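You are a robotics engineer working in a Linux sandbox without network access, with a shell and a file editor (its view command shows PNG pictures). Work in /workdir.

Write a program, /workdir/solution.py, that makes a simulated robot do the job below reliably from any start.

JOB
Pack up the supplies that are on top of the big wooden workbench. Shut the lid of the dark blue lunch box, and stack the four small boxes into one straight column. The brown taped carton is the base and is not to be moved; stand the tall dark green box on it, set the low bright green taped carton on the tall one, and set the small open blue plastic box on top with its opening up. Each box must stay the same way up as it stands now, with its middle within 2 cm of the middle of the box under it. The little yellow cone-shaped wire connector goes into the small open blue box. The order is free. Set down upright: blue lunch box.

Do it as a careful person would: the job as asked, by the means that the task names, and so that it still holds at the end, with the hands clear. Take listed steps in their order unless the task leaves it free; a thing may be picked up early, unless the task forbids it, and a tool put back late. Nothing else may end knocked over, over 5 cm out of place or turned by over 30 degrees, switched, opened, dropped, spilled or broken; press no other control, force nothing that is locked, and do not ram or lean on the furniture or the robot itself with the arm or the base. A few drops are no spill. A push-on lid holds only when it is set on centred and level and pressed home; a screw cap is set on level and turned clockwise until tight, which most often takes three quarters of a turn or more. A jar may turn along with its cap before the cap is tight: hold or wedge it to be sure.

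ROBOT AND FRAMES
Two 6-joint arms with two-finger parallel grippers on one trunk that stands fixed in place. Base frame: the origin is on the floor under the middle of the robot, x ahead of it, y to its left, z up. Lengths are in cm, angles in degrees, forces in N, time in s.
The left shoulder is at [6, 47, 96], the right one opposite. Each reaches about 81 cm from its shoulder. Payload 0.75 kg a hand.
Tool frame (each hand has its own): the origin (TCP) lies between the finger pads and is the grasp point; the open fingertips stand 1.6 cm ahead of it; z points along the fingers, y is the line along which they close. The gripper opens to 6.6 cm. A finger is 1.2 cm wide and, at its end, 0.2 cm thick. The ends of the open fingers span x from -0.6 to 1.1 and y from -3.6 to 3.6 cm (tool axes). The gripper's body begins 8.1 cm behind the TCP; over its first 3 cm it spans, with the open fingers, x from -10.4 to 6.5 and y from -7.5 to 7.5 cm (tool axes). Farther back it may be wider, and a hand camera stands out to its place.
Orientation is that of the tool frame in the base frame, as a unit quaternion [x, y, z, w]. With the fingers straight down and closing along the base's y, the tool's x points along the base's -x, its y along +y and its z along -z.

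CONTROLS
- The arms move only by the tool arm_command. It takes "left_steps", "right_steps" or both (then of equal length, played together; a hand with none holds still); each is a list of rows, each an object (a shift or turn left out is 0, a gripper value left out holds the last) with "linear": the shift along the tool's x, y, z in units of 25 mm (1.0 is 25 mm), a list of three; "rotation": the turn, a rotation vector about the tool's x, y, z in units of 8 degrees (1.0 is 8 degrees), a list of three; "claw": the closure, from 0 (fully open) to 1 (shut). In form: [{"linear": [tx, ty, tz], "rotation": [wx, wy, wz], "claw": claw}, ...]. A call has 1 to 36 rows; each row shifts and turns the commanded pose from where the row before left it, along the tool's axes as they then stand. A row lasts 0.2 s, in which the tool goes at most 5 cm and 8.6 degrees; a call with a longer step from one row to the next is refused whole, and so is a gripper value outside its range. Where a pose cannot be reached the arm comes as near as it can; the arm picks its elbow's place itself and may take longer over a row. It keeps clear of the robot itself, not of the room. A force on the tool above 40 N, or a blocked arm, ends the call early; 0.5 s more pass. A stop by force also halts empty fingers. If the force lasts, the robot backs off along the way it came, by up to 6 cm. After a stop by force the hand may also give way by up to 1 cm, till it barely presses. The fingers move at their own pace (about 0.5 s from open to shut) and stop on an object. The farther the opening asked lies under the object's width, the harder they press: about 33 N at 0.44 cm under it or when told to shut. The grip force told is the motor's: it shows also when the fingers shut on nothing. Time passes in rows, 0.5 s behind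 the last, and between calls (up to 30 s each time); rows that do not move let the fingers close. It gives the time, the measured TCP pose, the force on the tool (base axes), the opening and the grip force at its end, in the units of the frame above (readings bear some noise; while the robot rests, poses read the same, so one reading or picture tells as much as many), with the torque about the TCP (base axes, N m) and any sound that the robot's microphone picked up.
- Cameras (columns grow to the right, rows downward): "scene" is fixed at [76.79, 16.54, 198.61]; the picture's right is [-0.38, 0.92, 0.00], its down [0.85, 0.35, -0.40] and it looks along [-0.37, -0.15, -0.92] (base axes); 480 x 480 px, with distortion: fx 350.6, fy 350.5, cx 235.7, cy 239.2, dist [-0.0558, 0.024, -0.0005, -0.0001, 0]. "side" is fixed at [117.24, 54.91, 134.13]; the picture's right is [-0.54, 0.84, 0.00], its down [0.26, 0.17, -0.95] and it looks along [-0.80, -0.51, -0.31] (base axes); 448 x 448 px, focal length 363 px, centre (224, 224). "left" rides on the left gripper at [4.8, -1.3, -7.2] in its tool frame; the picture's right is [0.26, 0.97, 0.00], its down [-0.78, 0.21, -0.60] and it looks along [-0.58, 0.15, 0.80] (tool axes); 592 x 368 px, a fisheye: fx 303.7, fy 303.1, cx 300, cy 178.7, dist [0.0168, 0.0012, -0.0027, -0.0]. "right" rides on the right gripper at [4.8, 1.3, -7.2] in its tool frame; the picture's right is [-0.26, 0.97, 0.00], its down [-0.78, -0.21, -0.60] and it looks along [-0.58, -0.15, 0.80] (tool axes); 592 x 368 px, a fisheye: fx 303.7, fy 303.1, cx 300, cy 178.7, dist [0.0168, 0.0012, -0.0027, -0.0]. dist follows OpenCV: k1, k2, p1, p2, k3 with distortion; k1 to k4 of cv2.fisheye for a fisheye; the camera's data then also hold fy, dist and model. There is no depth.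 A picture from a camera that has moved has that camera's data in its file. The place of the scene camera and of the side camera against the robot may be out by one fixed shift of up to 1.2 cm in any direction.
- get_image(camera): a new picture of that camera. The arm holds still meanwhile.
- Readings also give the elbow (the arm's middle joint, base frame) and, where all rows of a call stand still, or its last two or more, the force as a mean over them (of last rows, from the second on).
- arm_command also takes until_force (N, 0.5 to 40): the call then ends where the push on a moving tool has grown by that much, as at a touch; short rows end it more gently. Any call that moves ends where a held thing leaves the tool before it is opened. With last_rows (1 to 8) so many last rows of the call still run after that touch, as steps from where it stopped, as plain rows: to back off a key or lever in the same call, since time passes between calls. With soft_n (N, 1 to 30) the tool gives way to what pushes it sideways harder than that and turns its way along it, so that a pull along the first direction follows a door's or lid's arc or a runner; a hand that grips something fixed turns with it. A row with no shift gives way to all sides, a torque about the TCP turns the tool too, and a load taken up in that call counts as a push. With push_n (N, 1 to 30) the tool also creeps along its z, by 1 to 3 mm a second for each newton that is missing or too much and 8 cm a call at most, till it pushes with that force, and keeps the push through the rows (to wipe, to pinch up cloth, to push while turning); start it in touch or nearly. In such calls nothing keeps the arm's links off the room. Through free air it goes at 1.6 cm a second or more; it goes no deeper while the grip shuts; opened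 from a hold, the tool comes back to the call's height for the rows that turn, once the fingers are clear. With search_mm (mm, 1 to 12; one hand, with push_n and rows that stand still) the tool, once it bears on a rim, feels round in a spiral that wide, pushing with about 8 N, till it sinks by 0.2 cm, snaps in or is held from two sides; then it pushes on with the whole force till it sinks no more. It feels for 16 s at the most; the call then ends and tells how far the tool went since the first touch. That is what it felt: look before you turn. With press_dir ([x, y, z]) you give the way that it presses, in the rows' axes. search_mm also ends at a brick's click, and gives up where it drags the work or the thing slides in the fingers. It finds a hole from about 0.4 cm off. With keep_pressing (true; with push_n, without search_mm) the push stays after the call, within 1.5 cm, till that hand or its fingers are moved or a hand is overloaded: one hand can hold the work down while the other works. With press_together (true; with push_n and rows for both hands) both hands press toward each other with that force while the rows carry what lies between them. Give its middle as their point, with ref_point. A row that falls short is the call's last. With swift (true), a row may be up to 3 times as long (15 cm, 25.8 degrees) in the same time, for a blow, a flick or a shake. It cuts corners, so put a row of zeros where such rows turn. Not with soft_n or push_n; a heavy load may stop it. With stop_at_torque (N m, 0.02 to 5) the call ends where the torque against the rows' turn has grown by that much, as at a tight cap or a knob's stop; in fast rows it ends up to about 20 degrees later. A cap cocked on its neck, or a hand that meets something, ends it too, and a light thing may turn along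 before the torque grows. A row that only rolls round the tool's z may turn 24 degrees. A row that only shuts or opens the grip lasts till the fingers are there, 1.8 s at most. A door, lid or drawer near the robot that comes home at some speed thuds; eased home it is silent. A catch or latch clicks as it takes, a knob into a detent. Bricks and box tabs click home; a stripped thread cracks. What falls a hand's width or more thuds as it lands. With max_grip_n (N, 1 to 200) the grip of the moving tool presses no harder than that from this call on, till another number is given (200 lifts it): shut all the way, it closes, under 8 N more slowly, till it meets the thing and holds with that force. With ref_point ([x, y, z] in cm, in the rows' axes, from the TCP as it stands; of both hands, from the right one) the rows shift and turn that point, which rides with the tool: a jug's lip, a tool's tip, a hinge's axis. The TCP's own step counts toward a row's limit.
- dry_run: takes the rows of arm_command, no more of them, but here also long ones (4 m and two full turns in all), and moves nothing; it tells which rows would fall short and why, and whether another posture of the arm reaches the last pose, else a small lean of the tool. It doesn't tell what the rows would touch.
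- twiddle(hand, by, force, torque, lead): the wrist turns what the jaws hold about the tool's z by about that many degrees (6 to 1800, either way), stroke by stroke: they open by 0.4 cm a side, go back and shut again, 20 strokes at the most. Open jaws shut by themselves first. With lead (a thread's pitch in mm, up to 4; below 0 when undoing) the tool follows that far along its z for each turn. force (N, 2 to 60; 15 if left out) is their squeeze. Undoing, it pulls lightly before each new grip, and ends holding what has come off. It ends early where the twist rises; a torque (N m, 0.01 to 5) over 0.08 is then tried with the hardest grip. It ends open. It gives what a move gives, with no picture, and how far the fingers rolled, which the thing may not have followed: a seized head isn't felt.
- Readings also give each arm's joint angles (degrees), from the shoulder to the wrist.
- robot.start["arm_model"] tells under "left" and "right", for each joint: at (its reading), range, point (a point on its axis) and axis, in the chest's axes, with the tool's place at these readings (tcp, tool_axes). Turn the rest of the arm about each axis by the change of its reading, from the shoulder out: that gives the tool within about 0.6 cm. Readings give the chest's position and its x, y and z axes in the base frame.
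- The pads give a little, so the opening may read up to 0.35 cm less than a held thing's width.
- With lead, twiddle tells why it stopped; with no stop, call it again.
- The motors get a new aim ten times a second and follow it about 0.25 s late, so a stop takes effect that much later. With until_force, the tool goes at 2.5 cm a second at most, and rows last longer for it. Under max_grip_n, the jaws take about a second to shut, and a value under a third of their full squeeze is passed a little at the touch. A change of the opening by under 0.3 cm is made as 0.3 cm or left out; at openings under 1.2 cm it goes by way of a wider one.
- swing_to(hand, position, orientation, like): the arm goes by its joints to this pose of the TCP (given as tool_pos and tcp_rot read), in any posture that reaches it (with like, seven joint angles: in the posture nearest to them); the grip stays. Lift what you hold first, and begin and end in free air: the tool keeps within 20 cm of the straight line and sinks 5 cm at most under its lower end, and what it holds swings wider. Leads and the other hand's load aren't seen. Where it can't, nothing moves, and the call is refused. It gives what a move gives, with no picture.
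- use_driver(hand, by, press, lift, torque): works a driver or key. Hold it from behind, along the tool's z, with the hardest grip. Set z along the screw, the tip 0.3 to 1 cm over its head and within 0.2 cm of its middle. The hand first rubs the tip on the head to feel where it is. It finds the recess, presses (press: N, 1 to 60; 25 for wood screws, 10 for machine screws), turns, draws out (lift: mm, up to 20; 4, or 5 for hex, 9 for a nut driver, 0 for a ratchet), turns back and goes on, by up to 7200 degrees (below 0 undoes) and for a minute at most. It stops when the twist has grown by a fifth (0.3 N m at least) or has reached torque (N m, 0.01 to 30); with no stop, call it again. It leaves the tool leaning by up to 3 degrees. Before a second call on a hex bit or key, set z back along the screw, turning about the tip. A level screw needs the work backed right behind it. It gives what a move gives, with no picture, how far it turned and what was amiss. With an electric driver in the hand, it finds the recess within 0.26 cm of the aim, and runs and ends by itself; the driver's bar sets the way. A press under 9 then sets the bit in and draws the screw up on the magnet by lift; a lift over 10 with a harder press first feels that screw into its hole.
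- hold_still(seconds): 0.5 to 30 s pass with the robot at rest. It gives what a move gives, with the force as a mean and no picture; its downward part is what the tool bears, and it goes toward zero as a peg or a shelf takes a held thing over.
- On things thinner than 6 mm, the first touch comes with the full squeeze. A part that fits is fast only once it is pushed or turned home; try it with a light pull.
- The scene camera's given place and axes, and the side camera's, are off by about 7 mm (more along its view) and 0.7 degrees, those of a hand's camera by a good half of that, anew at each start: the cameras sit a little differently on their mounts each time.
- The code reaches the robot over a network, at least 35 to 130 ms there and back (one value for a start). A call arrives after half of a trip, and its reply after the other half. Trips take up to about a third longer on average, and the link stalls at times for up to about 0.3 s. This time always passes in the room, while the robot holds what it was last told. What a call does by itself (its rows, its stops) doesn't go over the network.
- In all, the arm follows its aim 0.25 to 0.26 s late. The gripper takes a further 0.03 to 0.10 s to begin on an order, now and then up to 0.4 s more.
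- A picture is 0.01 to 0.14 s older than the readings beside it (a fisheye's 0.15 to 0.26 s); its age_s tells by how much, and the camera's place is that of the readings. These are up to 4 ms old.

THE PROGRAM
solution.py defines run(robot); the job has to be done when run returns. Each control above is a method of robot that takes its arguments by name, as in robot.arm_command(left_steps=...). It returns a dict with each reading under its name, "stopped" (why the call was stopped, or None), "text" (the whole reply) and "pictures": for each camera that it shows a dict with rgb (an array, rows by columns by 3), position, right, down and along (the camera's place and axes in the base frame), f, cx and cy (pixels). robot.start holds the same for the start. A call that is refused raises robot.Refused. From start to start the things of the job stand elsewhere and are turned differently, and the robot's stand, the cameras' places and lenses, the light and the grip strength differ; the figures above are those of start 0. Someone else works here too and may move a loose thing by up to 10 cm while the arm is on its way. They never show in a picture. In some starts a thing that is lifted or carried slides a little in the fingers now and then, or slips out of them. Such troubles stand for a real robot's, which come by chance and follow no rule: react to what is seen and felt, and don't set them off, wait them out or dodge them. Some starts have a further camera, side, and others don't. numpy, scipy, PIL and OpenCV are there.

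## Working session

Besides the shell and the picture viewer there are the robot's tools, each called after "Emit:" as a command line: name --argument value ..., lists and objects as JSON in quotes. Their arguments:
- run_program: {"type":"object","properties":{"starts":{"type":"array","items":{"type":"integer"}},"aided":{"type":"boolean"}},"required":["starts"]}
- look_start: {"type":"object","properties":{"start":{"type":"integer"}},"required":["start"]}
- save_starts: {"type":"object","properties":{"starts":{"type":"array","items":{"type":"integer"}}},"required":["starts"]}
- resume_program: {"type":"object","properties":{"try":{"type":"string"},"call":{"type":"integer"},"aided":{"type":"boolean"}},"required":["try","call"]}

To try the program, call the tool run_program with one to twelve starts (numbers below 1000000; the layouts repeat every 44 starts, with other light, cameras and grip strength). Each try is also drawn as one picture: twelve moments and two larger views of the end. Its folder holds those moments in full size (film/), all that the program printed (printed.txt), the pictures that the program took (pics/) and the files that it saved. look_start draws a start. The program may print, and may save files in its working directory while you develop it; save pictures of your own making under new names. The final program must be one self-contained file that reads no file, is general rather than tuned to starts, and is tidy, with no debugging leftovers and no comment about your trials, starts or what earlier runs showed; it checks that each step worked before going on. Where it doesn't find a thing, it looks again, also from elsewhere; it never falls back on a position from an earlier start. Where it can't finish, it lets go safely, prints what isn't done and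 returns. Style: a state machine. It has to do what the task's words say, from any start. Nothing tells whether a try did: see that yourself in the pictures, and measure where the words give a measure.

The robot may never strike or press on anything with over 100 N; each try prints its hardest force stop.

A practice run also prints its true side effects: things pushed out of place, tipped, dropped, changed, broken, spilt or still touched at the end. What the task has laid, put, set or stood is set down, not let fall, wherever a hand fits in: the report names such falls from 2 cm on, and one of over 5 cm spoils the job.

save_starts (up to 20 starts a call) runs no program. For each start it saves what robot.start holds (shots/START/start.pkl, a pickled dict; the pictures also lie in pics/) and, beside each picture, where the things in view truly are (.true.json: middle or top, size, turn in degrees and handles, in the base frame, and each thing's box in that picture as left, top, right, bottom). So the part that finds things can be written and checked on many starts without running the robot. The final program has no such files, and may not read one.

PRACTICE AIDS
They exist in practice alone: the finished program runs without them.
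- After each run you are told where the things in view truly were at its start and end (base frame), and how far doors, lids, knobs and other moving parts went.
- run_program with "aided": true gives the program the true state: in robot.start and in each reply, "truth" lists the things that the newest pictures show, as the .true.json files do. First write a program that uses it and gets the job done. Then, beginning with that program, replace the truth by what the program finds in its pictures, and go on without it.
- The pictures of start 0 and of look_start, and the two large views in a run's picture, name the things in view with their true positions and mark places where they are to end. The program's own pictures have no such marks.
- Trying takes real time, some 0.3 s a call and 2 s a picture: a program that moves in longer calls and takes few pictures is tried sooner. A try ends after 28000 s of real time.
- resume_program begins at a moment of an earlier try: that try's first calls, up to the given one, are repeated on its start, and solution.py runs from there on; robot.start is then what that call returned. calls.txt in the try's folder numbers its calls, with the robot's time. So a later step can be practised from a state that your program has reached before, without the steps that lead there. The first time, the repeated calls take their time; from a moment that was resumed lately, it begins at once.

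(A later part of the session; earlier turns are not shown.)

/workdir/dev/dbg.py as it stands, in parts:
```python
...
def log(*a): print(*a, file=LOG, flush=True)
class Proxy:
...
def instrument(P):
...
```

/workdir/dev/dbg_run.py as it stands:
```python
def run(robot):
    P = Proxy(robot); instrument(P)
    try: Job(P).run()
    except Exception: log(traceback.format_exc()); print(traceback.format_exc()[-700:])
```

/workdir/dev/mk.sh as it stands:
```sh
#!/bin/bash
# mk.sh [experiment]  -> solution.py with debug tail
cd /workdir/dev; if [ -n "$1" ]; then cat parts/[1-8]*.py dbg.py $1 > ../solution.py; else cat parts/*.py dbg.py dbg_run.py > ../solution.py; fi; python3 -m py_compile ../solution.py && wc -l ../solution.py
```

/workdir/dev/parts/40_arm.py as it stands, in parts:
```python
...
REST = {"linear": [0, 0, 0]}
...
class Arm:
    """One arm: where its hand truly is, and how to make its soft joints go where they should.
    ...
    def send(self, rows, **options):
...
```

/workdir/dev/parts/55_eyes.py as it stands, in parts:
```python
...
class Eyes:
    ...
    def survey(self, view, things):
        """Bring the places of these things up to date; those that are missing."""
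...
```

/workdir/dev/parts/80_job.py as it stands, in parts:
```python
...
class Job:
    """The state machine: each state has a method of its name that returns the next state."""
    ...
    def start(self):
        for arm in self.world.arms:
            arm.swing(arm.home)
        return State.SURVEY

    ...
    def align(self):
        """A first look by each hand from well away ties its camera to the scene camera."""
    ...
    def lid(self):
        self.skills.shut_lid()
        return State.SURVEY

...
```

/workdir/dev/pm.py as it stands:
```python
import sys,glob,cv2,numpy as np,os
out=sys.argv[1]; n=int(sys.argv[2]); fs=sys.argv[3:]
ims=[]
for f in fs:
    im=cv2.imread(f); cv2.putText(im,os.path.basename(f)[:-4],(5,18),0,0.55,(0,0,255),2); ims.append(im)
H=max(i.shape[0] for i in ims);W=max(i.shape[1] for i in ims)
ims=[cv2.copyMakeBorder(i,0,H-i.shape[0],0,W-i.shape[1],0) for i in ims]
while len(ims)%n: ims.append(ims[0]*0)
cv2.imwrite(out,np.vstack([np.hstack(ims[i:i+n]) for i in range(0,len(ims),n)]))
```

View /workdir/runs/013_start25/film.png

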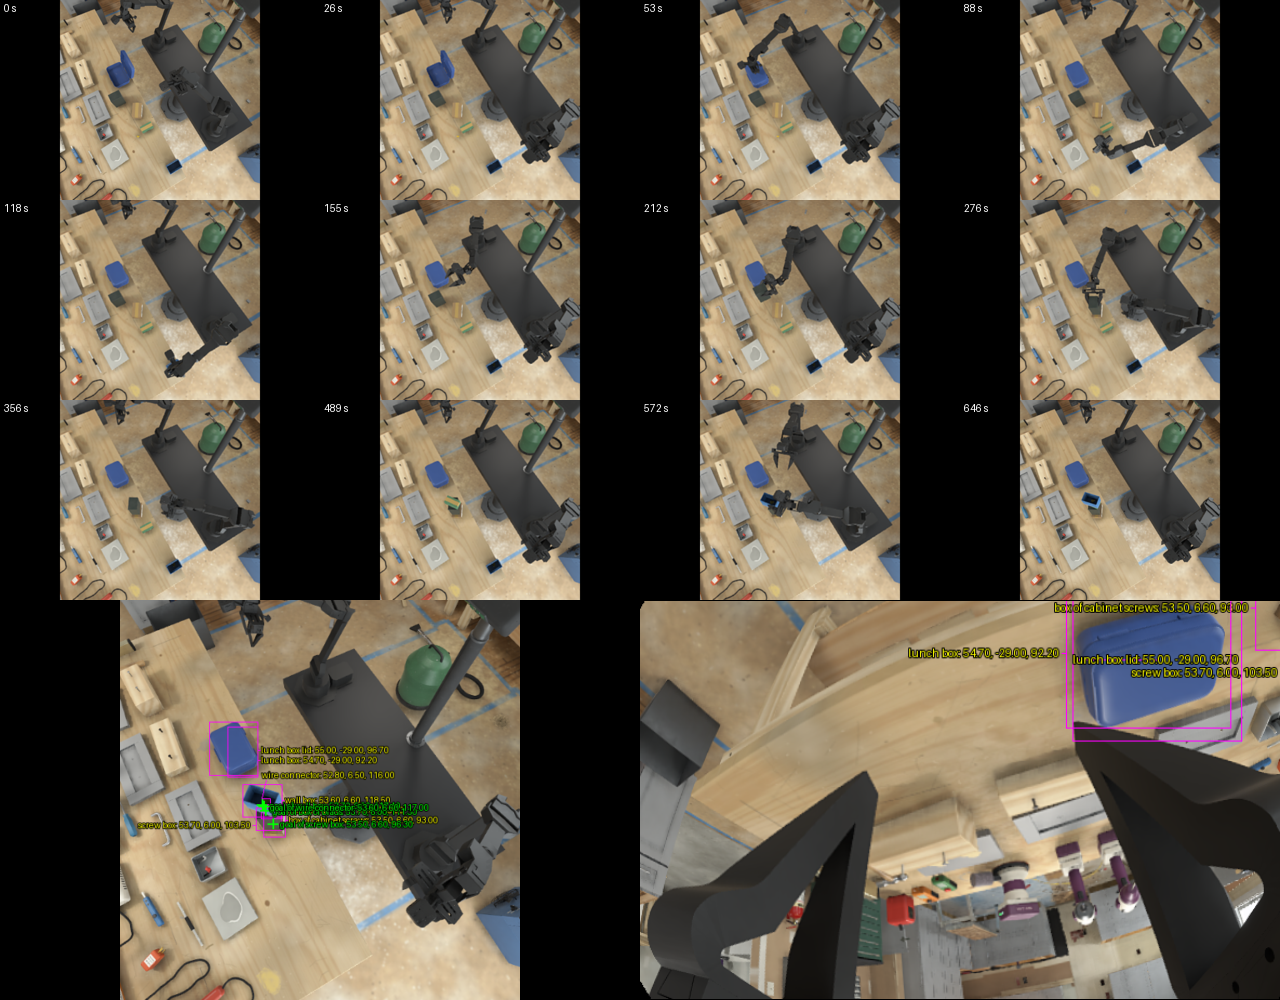

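```bash
cd /workdir/runs/013_start25; grep -A1 "^  #\(1[3-9]\|2[0-2]\) " log.txt | grep -v "^--" | cut -c1-150; echo; sed -n '/#88 pic/,/#102 pic/p' log.txt | grep -v "fit \|pic" | cut -c1-150;  sed -n '/#131 pic/,$p' log.txt | grep "watch\|!!!\|follow\|=====" | cut -c1-150 | head -50; python3 ../../dev/pm.py ../../dev/a.png 3 fit077.jpg fit088.jpg fit092.jpg fit126.jpg fit131.jpg $(ls fit1[67]*.jpg | tail -2 | head -1) fit033.jpg fit045.jpg fit116.jpg
```

```text
  #13 t38 r 32 [ 36.86 -28.08 105.07] q [ 53 -20 130 -62  48  87] F [-3  1  6] w 0.0 0.0   
    follow miss [ 0.01  0.   -0.07 -0.03  0.41 -0.22] dq [-0.07  0.2  -0.26  0.58  0.2  -0.36] moved [ 62.9   5.2  44.6 -63.  -52.3  87.7]
  #14 pic scene
    survey lunch box (array([ 53.08, -30.59,  92.15]), 1) truth [54.0, -29.0, 92.1] yaw 90.0 tilt 0
  #15 t47 r 36 [ 52.12 -28.71 100.49] q [ 27  12  89 -16  56  33] F [-14  -7  -4] w 0.0 0.0   
  #16 t50 r 12 [ 56.49 -28.77  99.71] q [ 23  24  70 -10  68  26] F [-17  -7  -1] w 0.0 0.1   
    follow miss [ 0.01  0.07  0.62  0.49 -0.71  0.07] dq [-0.   -0.64 -0.02  0.19 -0.19 -0.07] moved [-29.7  45.1 -59.8  52.6  20.6 -61.2]
  #17 t51 r 5 [ 56.49 -28.77  99.69] q [ 23  24  70 -10  68  26] F [3 1 7] w 0.0 0.1   
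  #18 t53 r 7 [ 56.52 -28.76  99.61] q [ 23  24  71 -10  68  26] F [15  6 20] w 0.0 0.2   
  #19 t55 r 6 [ 56.52 -28.76  99.58] q [ 23  24  71 -10  68  26] F [ 8  5 22] w 0.0 0.0   
  #20 t56 r 6 [ 56.45 -28.81  99.35] q [ 23  24  71 -10  67  26] F [-4 -2  0] w 0.0 0.1  stopped in row 4 (right hand): the force on the tool passed i
!!!! the right arm was stopped: stopped in row 4 (right hand): the force on the tool passed its limit at 40 N (the readings are from after the stop); 
  #21 t59 r 14 [ 56.55 -28.84 103.02] q [23 24 64 -9 74 25] F [-3 -1 -1] w 0.0 0.0   
    follow miss [ 0.05  0.03  0.93  0.72 -0.87  0.04] dq [-0.12 -0.65 -0.55  0.37  0.1  -0.18] moved [-0.1  0.6 -6.5  0.4  6.9 -0.8]
  #22 t67 r 36 [ 42.01 -47.39 118.54] q [ 1 -9 78 -3 91  8] F [12  1  9] w 0.0 0.1   
  #23 t69 r 7 [ 30.77 -51.71 122.2 ] q [-12 -26  85   1 100  -1] F [8 0 9] w 0.0 0.0   

    watch load [ 53.2    5.54 105.19] grip [ 0.05 -0.    3.45] lean 0.5 shift [ 0.26 -2.08 -0.42] truth [53.3, 6.5, 104.4] yaw 62.0 tilt 3
  #89 t293 r 8 [ 52.75   7.63 107.43] q [  45   40   54 -132  -23  128] F [13 11 10] w 5.85 22.6   
    follow miss [-0.13  0.13  1.11 -0.16 -1.62  0.66] dq [ 0.11 -0.27 -1.27 -1.53 -0.67  0.26] moved [ 0.3  0.2  3.1  3.   2.6 -3.5]
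    watch load [ 53.16   5.51 104.02] grip [ 0.05 -0.    3.45] lean 2.9 shift [ 0.49 -2.27 -0.61] truth [53.2, 6.5, 103.5] yaw 62.0 tilt 1
  #91 t299 r 22 [ 52.74   7.61 107.61] q [  45   39   55 -133  -20  126] F [19 15  5] w 5.85 22.5   
    follow miss [ 0.1  -0.1   1.26  0.66 -0.63 -0.06] dq [-0.13 -0.47 -1.02 -1.13 -0.42  1.21] moved [ 0.8 -0.3  2.6  0.1  3.4 -2.9]
    watch load [ 53.46   5.37 104.46] grip [ 0.05 -0.    3.45] lean 3.6 shift [ 0.45 -2.19 -0.33] truth [53.5, 6.4, 103.7] yaw 61.0 tilt 3
  #93 t303 r 9 [ 53.18   7.2  107.4 ] q [  45   39   56 -128  -20  124] F [12  8  7] w 5.88 22.8   
    follow miss [ 0.53 -0.46  1.63  0.57 -1.66 -0.52] dq [-0.49 -0.7  -1.03 -1.3  -0.    0.57] moved [-0.2  0.7  2.   6.2  0.6 -3.1]
    watch load [ 53.69   5.06 104.3 ] grip [ 0.05 -0.    3.45] lean 1.9 shift [ 0.31 -2.09 -0.26] truth [53.7, 6.0, 103.5] yaw 60.0 tilt 0
  #95 t305 r 2 [ 53.2    7.17 107.37] q [  45   39   56 -129  -20  125] F [-6 -4 -2] w 6.6 0.0   
  #96 t313 r 36 [ 52.73   6.28 107.86] q [  44   36   59 -130  -20  124] F [ 9 10 -5] w 6.6 0.0   
  #97 t320 r 36 [ 52.14   5.29 107.7 ] q [  44   34   64 -125  -19  120] F [ 9 10  0] w 6.6 0.0   
  #98 t328 r 36 [ 51.57   4.24 108.89] q [  44   31   67 -123  -19  117] F [12 11 -4] w 6.6 0.1   
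  #99 t336 r 36 [ 51.02   3.24 108.41] q [  43   28   71 -119  -19  114] F [12 10 -2] w 6.6 0.1   
  #100 t344 r 36 [ 50.41   2.27 109.3 ] q [  43   26   74 -117  -19  111] F [ 8  6 -1] w 6.6 0.1   
  #101 t347 r 12 [ 48.96  -0.35 109.75] q [  42   20   82 -110  -19  103] F [14 14 -2] w 6.6 0.1   
    follow miss [ 0.16 -0.06 -0.09 -0.88 -0.43 -0.27] dq [ 0.04  0.1  -0.34 -2.73  0.35  1.97] moved [ -3.  -18.9  26.4  22.1   0.4 -23.8]
    watch load [ 53.82   4.81 114.69] grip [0.13 0.   1.02] lean 0.3 shift [ 0.2  -0.61  0.31] truth [53.9, 6.2, 114.5] yaw -53.0 tilt 1
    follow miss [-0.18 -0.32  0.44 -0.76 -0.5  -0.18] dq [-0.31 -0.2  -0.02 -0.42 -0.65  0.17] moved [ 0.3 -0.5  4.7 -2.3 -3.2  2.9]
    watch load [ 53.63   4.62 113.02] grip [0.13 0.   1.02] lean 2.1 shift [ 0.24 -0.59  0.3 ] truth [53.7, 6.0, 112.9] yaw -54.0 tilt 0
    follow miss [-0.34 -0.37 -0.12 -0.33 -0.12 -0.16] dq [-0.59 -0.29  0.81 -0.09 -0.91 -0.09] moved [  3.  -13.8  11.9  -2.4   3.    2.8]
===== SURVEY cpu 25
    follow miss [-0.29 -0.07 -0.01 -1.41 -0.24 -0.58] dq [ 1.58 -0.51  0.43 -2.12  0.14  1.18] moved [ 44.  -32.7   9.4  25.2  57.8 -26.9]
    follow miss [-0.07 -0.06 -0.02  0.31 -0.26  0.28] dq [-0.68 -0.25  0.29  0.67 -0.21 -0.67] moved [-62.8 -34.1  16.5   4.9  35.3  -5.8]
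===== PLAN cpu 25
===== PICK cpu 26
    follow miss [ 0.11 -0.05  0.31 -1.5  -1.1  -0.32] dq [ 1.25  0.02 -0.1  -3.18  0.58  2.48] moved [ 14.   -0.9  42.2 -21.1 -53.2  35.2]
    follow miss [ 0.18 -0.01  0.08 -1.27 -0.85  0.1 ] dq [ 0.45  0.53  0.02 -1.83  1.46  0.92] moved [ -5.5   3.6  22.6 -86.  -28.   82.6]
    follow miss [ 0.01  0.06  0.01 -1.17 -0.45  0.72] dq [ 0.15  0.13  0.22 -1.74  0.47  0.43] moved [-1.2  1.8 -1.3 -1.4 -0.7  1.9]
    follow miss [ 0.23 -0.15  0.17 -1.18 -0.86  0.2 ] dq [-0.1   0.29 -0.1  -0.52  1.05 -0.65] moved [ -5.4  18.7  -9.6 -26.2   2.7  25.6]
    follow miss [ 0.15 -0.17  0.01 -0.41 -0.04 -0.04] dq [-0.27  0.19 -0.24 -0.   -0.01 -0.48] moved [-0.  -0.3  0.2 -0.6 -0.9  1.7]
    follow miss [ 0.11  0.13 -0.14 -0.75  0.22  0.61] dq [ 0.06  0.38 -0.26 -0.21 -0.18 -0.69] moved [-0.3 -4.2 -1.4  6.3 -4.4 -7.2]
===== PLACE cpu 27
    follow miss [-0.32 -0.11  0.67 -0.11 -1.7   0.12] dq [-0.65 -0.79  0.49  1.22 -1.21 -0.15] moved [ -51.3   17.6  -77.4  121.1   28.4 -126.5]
    follow miss [-0.18  0.11 -0.15 -0.45  0.3   0.13] dq [ 0.3   0.19 -0.24 -0.17  0.59  0.14] moved [ 63.   27.6 -18.   -5.8 -42.4   5.6]
    watch load [ 50.47   6.5  122.51] grip [-1.17  0.    0.69] lean 0.8 shift [ 0.1  -0.98 -0.74] truth [50.3, 8.1, 122.5] yaw -51.0 tilt 2
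    follow miss [-0.48 -0.66  0.29  0.76 -1.61 -0.01] dq [-1.38 -0.17 -0.04  2.56 -0.82 -0.93] moved [ 0.5  7.6 -6.7 -0.5 -0.1  0.3]
    follow miss [-0.25 -0.42 -0.05  1.07 -1.12 -0.15] dq [-0.89  0.06 -0.07  1.87 -0.3  -0.27] moved [ 1.3  0.2 -0.1 -2.3  0.9  0.7]
    follow miss [-0.06 -0.01 -0.22  1.11 -0.47 -0.11] dq [-0.26 -0.    0.1   1.04  0.24  0.17] moved [ 0.9 -0.   0.  -1.9  0.4  0.3]
    watch load [ 52.78   3.63 120.31] grip [-1.17  0.    0.69] lean 0.9 shift [-0.7  -2.01 -0.2 ] truth [53.5, 6.4, 119.9] yaw -51.0 tilt 3
    follow miss [ 0.15 -0.05 -0.02  0.32 -0.67  0.1 ] dq [-0.12  0.16 -0.08  0.6  -0.43  0.12] moved [ 1.5 -0.5  1.7 -1.4 -1.4  2.5]
    watch load [ 54.58   5.8  119.87] grip [-1.17 -0.    0.69] lean 4.0 shift [ 0.   -0.9  -0.31] truth [54.5, 7.4, 119.6] yaw -51.0 tilt 4
    follow miss [ 0.1   0.1   0.33 -0.22 -0.6   0.15] dq [ 0.08 -0.12 -0.14  0.08 -0.34  0.15] moved [-0.   1.  -1.9 -4.8  2.5  0.8]
    follow miss [ 0.06 -0.03 -0.18  0.07  0.08  0.41] dq [-0.14  0.02  0.28  0.55 -0.37 -0.58] moved [-0.   0.2  0.1 -0.3  0.5 -0. ]
    watch load [ 53.54   4.19 119.82] grip [-1.17 -0.    0.69] lean 2.7 shift [-0.08 -1.27 -0.32] truth [53.6, 6.2, 119.5] yaw -53.0 tilt 1
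    follow miss [ 0.09  0.08  0.14  0.05 -0.3   0.2 ] dq [ 0.03  0.02 -0.2   0.35 -0.04 -0.13] moved [-1.7 -1.1  0.8  8.9 -1.2 -6.8]
    watch load [ 53.47   4.38 120.33] grip [-1.17 -0.    0.69] lean 1.7 shift [-0.29 -1.57 -0.16] truth [53.8, 6.8, 119.8] yaw -48.0 tilt 3
    follow miss [-0.04  0.    0.82 -0.87 -0.72  0.15] dq [-0.04 -0.29 -0.5   0.05 -0.34 -0.3 ] moved [-1.4 -1.   5.   6.8 -3.4 -6.2]
    watch load [ 54.12   5.36 118.88] grip [-1.17 -0.    0.69] lean 2.8 shift [ 0.08 -0.99 -0.21] truth [54.0, 7.0, 118.5] yaw -45.0 tilt 3
    follow miss [-0.08  0.16  0.8  -0.58 -0.56  0.55] dq [-0.07 -0.52 -0.3   0.65 -0.16 -0.88] moved [  2.1   1.1  -0.2 -12.3   1.8  11. ]
    watch load [ 53.15   4.15 118.98] grip [-1.17 -0.    0.69] lean 3.5 shift [-0.27 -1.58  0.01] truth [53.4, 6.5, 118.4] yaw -50.0 tilt 0
    follow miss [-0.26 -0.39  1.08 -1.88 -0.48 -0.22] dq [-0.25 -0.26 -0.74 -0.93 -0.59 -0.29] moved [-1.5  0.2  0.8  9.5 -0.1 -7.7]
    watch load [ 53.36   4.22 118.84] grip [-1.17 -0.    0.69] lean 4.4 shift [-0.24 -1.56  0.09] truth [53.6, 6.6, 118.2] yaw -47.0 tilt 0
    follow miss [-0.14 -0.17  0.03 -0.21  0.2  -0.05] dq [-0.24  0.01 -0.06  0.02  0.04 -0.36] moved [  1.2 -14.4  11.4  -1.    3.2   1. ]
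===== SURVEY cpu 34
    follow miss [-0.36  0.05  0.12 -1.54 -0.69 -0.26] dq [ 2.09 -0.73  0.41 -2.38 -0.02  1.24] moved [ 47.6 -28.8  14.2   7.8  52.8  -9.2]
    follow miss [-0.03  0.05 -0.   -0.01  0.13  0.34] dq [ 0.05  0.02 -0.05  0.07  0.17 -0.27] moved [-62.5 -27.   17.6   5.3  41.7  -5. ]
===== PLAN cpu 34
===== CHECK cpu 34
```

View /workdir/dev/a.png

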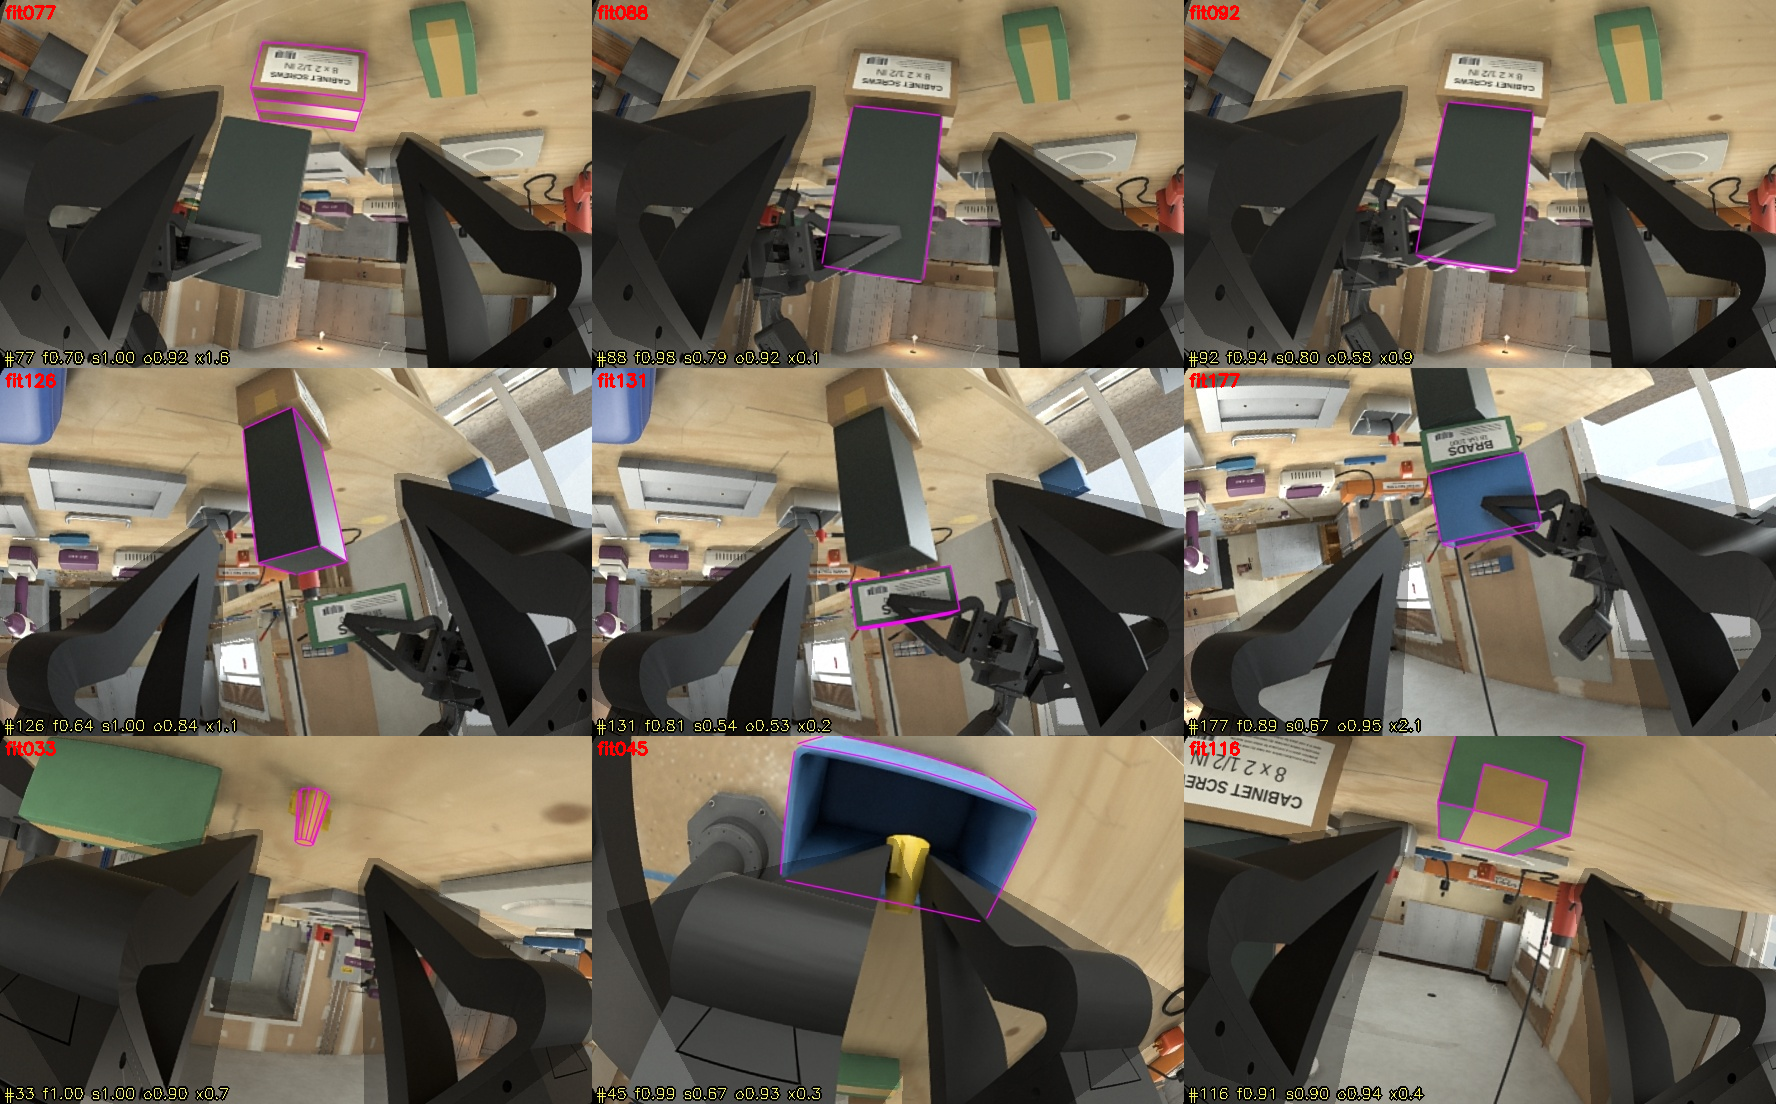

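```bash
cd /workdir/dev; cat > x4.py <<'E'
def run(robot):
    P = Proxy(robot); instrument(P)
    old=Arm.press; done=[]
    def press(a,f):
        if done: return
        done.append(1)
        for f in np.arange(1,16,1.):
            old(a,f); log('     press',f,'aim-q',a.aim-a.joints)
            if f in (6,10): a.send([REST]*5)
    Arm.press=press
    try:
        j=Job(P); j.start(); j.survey(); j.align(); j.lid()
    except Exception: log(traceback.format_exc()); print(traceback.format_exc()[-700:])
E
./mk.sh x4.py
```

```text
1793 ../solution.py
```

Emit:
run_program --starts '[25,7]' --aided true

```text
start 25: the program ran to its end; ended at 81 s after 34 calls; force stops 1, the hardest at 40 N; side effects: none; picture: runs/014_start25/film.png
truly, at the start (base frame, cm): lunch box lid middle [42.8, -29.0, 101.0], turned to 105.0 degrees (shut 0.0, open 105.0); screw box middle [62.7, -7.3, 97.5], turned 0.0 degrees; box of cabinet screws middle [53.5, 6.6, 93.0], turned -120.0 degrees; box of brads middle [53.0, 21.3, 92.0], turned 0.0 degrees; wall box middle [49.0, 54.0, 93.5], turned 0.0 degrees; wire connector middle [61.9, 23.8, 91.2], turned 158.0 degrees; lunch box middle [54.0, -29.0, 92.1], turned 90.0 degrees
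truly, at the end (base frame, cm): lunch box lid middle [55.0, -29.0, 96.7], turned to -0.0 degrees (shut 0.0, open 105.0); screw box middle [62.7, -7.3, 97.5], turned 0.0 degrees; box of cabinet screws middle [53.5, 6.6, 93.0], turned -120.0 degrees; box of brads middle [53.0, 21.3, 92.0], turned 0.0 degrees; wall box middle [49.0, 54.0, 93.5], turned 0.0 degrees; wire connector middle [61.9, 23.8, 91.2], turned 158.0 degrees; lunch box middle [54.8, -29.0, 92.2], turned 90.0 degrees; hanging cleat middle [79.0, -45.0, 91.9], turned -92.0 degrees; drilled drawer front middle [81.0, -12.0, 90.9], turned -90.0 degrees; bar pull middle [94.4, -13.1, 90.5], turned -90.0 degrees; marked drawer front middle [95.0, -43.0, 90.9], turned -88.0 degrees
truly, parts that move: lunch box lid turns from 0 (shut) to 105 (open) degrees: 105 at the start, -0 to 105 on the way, -0 at the end; hanging cleat first screw slides from 0 (shut) to 18 (open) mm: 0 at the start, 0 to 0 on the way, 0 at the end; hanging cleat second screw slides from 0 (shut) to 18 (open) mm: 0 at the start, 0 to 0 on the way, 0 at the end

start 7: the program ran to its end; ended at 74 s after 33 calls; force stops 1, the hardest at 40 N; side effects: none; picture: runs/014_start7/film.png
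truly, at the start (base frame, cm): lunch box lid middle [42.8, -39.0, 101.0], turned to 105.0 degrees (shut 0.0, open 105.0); screw box middle [62.2, -20.8, 97.5], turned 0.0 degrees; box of cabinet screws middle [59.4, -1.7, 93.0], turned -163.0 degrees; box of brads middle [48.4, 15.1, 92.0], turned 0.0 degrees; wall box middle [59.1, 39.7, 93.5], turned 0.0 degrees; wire connector middle [59.3, 18.3, 91.2], turned -75.0 degrees
truly, at the end (base frame, cm): lunch box lid middle [55.8, -39.1, 96.7], turned to -0.0 degrees (shut 0.0, open 105.0); screw box middle [62.2, -20.8, 97.5], turned 0.0 degrees; box of cabinet screws middle [59.4, -1.7, 93.0], turned -163.0 degrees; box of brads middle [48.4, 15.1, 92.0], turned 0.0 degrees; wall box middle [59.1, 39.7, 93.5], turned 0.0 degrees; wire connector middle [59.3, 18.3, 91.2], turned -75.0 degrees; lunch box middle [55.5, -39.1, 92.2], turned 90.0 degrees; hanging cleat middle [79.0, -55.0, 91.9], turned -92.0 degrees; drilled drawer front middle [81.0, -22.0, 90.9], turned -90.0 degrees; bar pull middle [94.4, -23.1, 90.5], turned -90.0 degrees; marked drawer front middle [95.0, -53.0, 90.9], turned -88.0 degrees
truly, parts that move: lunch box lid turns from 0 (shut) to 105 (open) degrees: 105 at the start, -0 to 105 on the way, -0 at the end; hanging cleat first screw slides from 0 (shut) to 18 (open) mm: 0 at the start, 0 to 0 on the way, 0 at the end; hanging cleat second screw slides from 0 (shut) to 18 (open) mm: 0 at the start, 0 to 0 on the way, 0 at the end
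```

```bash
cd /workdir/runs; for d in 014* 015*; do sed -n '/===== LID/,$p' $d/log.txt | grep -v "^$" | tail -n +7 | cut -c1-120 | sed 'N;s/\n */ /' | cut -c1-170; done
```

```text
    missing [] #15 t48 r 36 [ 52.05 -28.69 100.45] q [ 27  12  90 -16  56  33] F [-14  -7  -5] w 0.0 0.0   
  #16 t50 r 12 [ 56.47 -28.76  99.68] q [ 23  24  70 -10  68  26] F [-18  -5  -3] w 0.0 0.0    follow miss [ 0.05  0.11  0.67  0.3  -0.68  0.24] dq [ 0.07 -0.47 -0.4   0.
  #17 t52 r 6 [ 56.45 -28.79  99.71] q [ 23  24  70 -10  69  26] F [7 2 4] w 0.0 0.1    press 1.0 aim-q [ 0.03 -1.09 -0.1  -0.16 -0.27  0.05]
  #18 t54 r 5 [ 56.46 -28.79  99.69] q [ 23  24  70 -10  68  26] F [-1 -1  2] w 0.0 0.1    press 2.0 aim-q [-0.02 -0.63 -0.14 -0.02  0.12  0.03]
  #19 t56 r 6 [ 56.47 -28.79  99.66] q [ 23  24  70 -10  68  26] F [-1 -1  5] w 0.0 0.1    press 3.0 aim-q [-0.02 -0.21 -0.01  0.03  0.21  0.11]
  #20 t57 r 6 [ 56.47 -28.8   99.66] q [ 23  24  70 -10  68  26] F [-11  -4   2] w 0.0 0.2    press 4.0 aim-q [-0.    0.2   0.21 -0.01  0.15  0.06]
  #21 t59 r 5 [ 56.48 -28.8   99.63] q [ 23  24  70 -10  68  26] F [-9 -4  5] w 0.0 0.1    press 5.0 aim-q [-0.01  0.61  0.33  0.05  0.28  0.04]
  #22 t61 r 5 [ 56.47 -28.81  99.67] q [ 23  24  70 -10  68  26] F [ 4  3 14] w 0.0 0.2    press 6.0 aim-q [-0.01  0.86  0.55  0.08  0.2   0.05]
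  #23 t62 r 5 [ 56.48 -28.81  99.66] q [ 23  24  70 -10  68  26] F [ 3  1 15] w 0.0 0.1    #24 t64 r 5 [ 56.48 -28.81  99.64] q [ 23  24  70 -10  68  26] F [10  4 18] w 0
     press 7.0 aim-q [-0.06  1.    0.68  0.22  0.3  -0.01] #25 t65 r 5 [ 56.49 -28.81  99.64] q [ 23  24  70 -10  68  26] F [-8 -4 10] w 0.0 0.0   
     press 8.0 aim-q [-0.01  1.21  0.86  0.14  0.37  0.14] #26 t67 r 5 [ 56.49 -28.8   99.55] q [ 23  24  70 -10  68  26] F [14  6 24] w 0.0 0.0   
     press 9.0 aim-q [-0.04  1.43  0.8   0.24  0.64 -0.02] #27 t68 r 5 [ 56.48 -28.8   99.55] q [ 23  24  70 -10  68  26] F [ 5  2 20] w 0.0 0.1   
     press 10.0 aim-q [-0.05  1.63  1.09  0.29  0.47  0.1 ] #28 t70 r 5 [ 56.48 -28.79  99.55] q [ 23  24  70 -10  68  26] F [ 4  2 20] w 0.0 0.0   
  #29 t72 r 5 [ 56.46 -28.84  99.3 ] q [ 23  24  71 -10  68  26] F [ 2  1 20] w 0.0 0.1   ['heard: click'] press 11.0 aim-q [0.   1.7  0.97 0.31 0.67 0.  ]
  #30 t73 r 6 [ 56.45 -28.85  99.3 ] q [ 23  24  71 -10  68  25] F [ 7  4 25] w 0.0 0.1    press 12.0 aim-q [-0.01  2.04  1.28  0.26  0.58  0.16]
  #31 t75 r 5 [ 56.45 -28.85  99.29] q [ 23  24  71 -10  68  25] F [17  7 33] w 0.0 0.0    press 13.0 aim-q [-0.02  2.27  1.31  0.31  0.78  0.03]
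  #32 t76 r 5 [ 56.45 -28.85  99.29] q [ 23  24  71 -10  68  25] F [18  8 34] w 0.0 0.0    press 14.0 aim-q [-0.03  2.44  1.49  0.37  0.73  0.02]
  #33 t78 r 5 [ 56.44 -28.82  99.34] q [ 23  24  71 -10  68  25] F [-5 -3 -1] w 0.0 0.1  stopped in row 3 (right hand):  !!!! the right arm was stopped: stopped in row 3 
  #34 t81 r 14 [ 56.54 -28.86 102.66] q [23 24 65 -9 74 25] F [7 3 4] w 0.0 0.0    follow miss [ 0.11  0.04  0.65  0.55 -0.81 -0.02] dq [-0.08 -0.45 -0.36  0.2  -0.15 -0.
    missing [] #15 t42 r 36 [ 54.2  -38.74 100.18] q [10 10 93 -1 52 13] F [-16  -2  -4] w 0.02 0.1   
  #16 t45 r 10 [ 57.88 -38.69  99.82] q [ 9 20 76  1 64 10] F [-18  -2  -2] w 0.02 0.1    follow miss [-0.05  0.25  0.68  0.11 -0.52  0.27] dq [ 0.27 -0.56 -0.34  0.04  0
  #17 t47 r 6 [ 57.85 -38.71  99.9 ] q [ 9 20 76  1 64 10] F [-4 -1  0] w 0.02 0.1    press 1.0 aim-q [ 0.14 -1.08  0.01 -0.1  -0.19  0.15]
  #18 t48 r 5 [ 57.81 -38.72  99.88] q [ 9 20 76  1 64 10] F [4 0 5] w 0.02 0.1    press 2.0 aim-q [ 0.13 -0.67 -0.05 -0.1   0.09  0.14]
  #19 t50 r 5 [ 57.69 -38.74  99.85] q [ 9 20 76  1 64 10] F [5 0 7] w 0.02 0.2    press 3.0 aim-q [ 0.16 -0.18 -0.05 -0.18  0.09  0.17]
  #20 t52 r 6 [ 57.66 -38.73  99.81] q [ 9 20 76  0 65 11] F [1 1 9] w 0.02 0.0    press 4.0 aim-q [ 0.09  0.11  0.22 -0.03  0.26  0.06]
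  #21 t53 r 6 [ 57.7  -38.72  99.75] q [ 9 20 76  0 64 11] F [-5  0  7] w 0.02 0.0    press 5.0 aim-q [ 0.1   0.5   0.31 -0.04  0.59  0.08]
  #22 t55 r 5 [ 57.7  -38.71  99.74] q [ 9 20 76  0 64 11] F [ 0  0 10] w 0.02 0.1    press 6.0 aim-q [ 0.1   0.74  0.55 -0.05  0.42  0.17]
  #23 t56 r 5 [ 57.7  -38.71  99.73] q [ 9 20 76  0 64 11] F [ 0  0 10] w 0.02 0.0    #24 t58 r 5 [ 57.71 -38.71  99.71] q [ 9 20 76  0 64 11] F [ 7  2 17] w 0.02 0.1   
     press 7.0 aim-q [ 0.15  0.93  0.7  -0.17  0.49  0.17] #25 t60 r 5 [ 57.64 -38.75  99.42] q [ 9 21 76  0 64 11] F [ 6  1 17] w 0.02 0.0   ['heard: click']
     press 8.0 aim-q [ 0.16  0.97  0.65 -0.11  0.5   0.16] #26 t61 r 6 [ 57.58 -38.76  99.42] q [ 9 20 76  0 64 11] F [-6  0 13] w 0.02 0.1   
     press 9.0 aim-q [0.08 1.41 0.9  0.05 0.49 0.04] #27 t63 r 5 [ 57.58 -38.76  99.41] q [ 9 20 76  0 64 11] F [13  2 23] w 0.02 0.0   
     press 10.0 aim-q [ 0.15  1.52  1.1  -0.16  0.62  0.25] #28 t64 r 5 [ 57.58 -38.76  99.41] q [ 9 20 76  0 64 11] F [12  2 22] w 0.02 0.1   
  #29 t66 r 5 [ 57.57 -38.75  99.4 ] q [ 9 20 77 -1 64 11] F [ 6  1 21] w 0.02 0.1    press 11.0 aim-q [-0.    1.77  1.12  0.25  0.75 -0.09]
  #30 t68 r 5 [ 57.57 -38.75  99.39] q [ 9 20 77 -1 64 11] F [11  2 27] w 0.02 0.0    press 12.0 aim-q [ 0.15  1.91  1.32 -0.15  0.71  0.17]
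  #31 t69 r 5 [ 57.57 -38.75  99.38] q [10 20 77 -1 64 11] F [15  3 30] w 0.02 0.0    press 13.0 aim-q [ 0.01  2.13  1.38  0.28  0.82 -0.08]
  #32 t70 r 5 [ 57.53 -38.73  99.45] q [10 20 77 -1 64 11] F [-8 -1 -1] w 0.02 0.0  stopped in row 5 (right hand): the f !!!! the right arm was stopped: stopped in row 5 
  #33 t74 r 16 [ 58.07 -38.57 102.79] q [ 9 20 71  1 69 10] F [3 1 1] w 0.02 0.1    follow miss [ 0.15  0.33  0.64  0.29 -0.97  0.57] dq [ 0.25 -0.35 -0.49  0.24 -0.18 -0sed: can't read 015*/log.txt: No such file or directory
```

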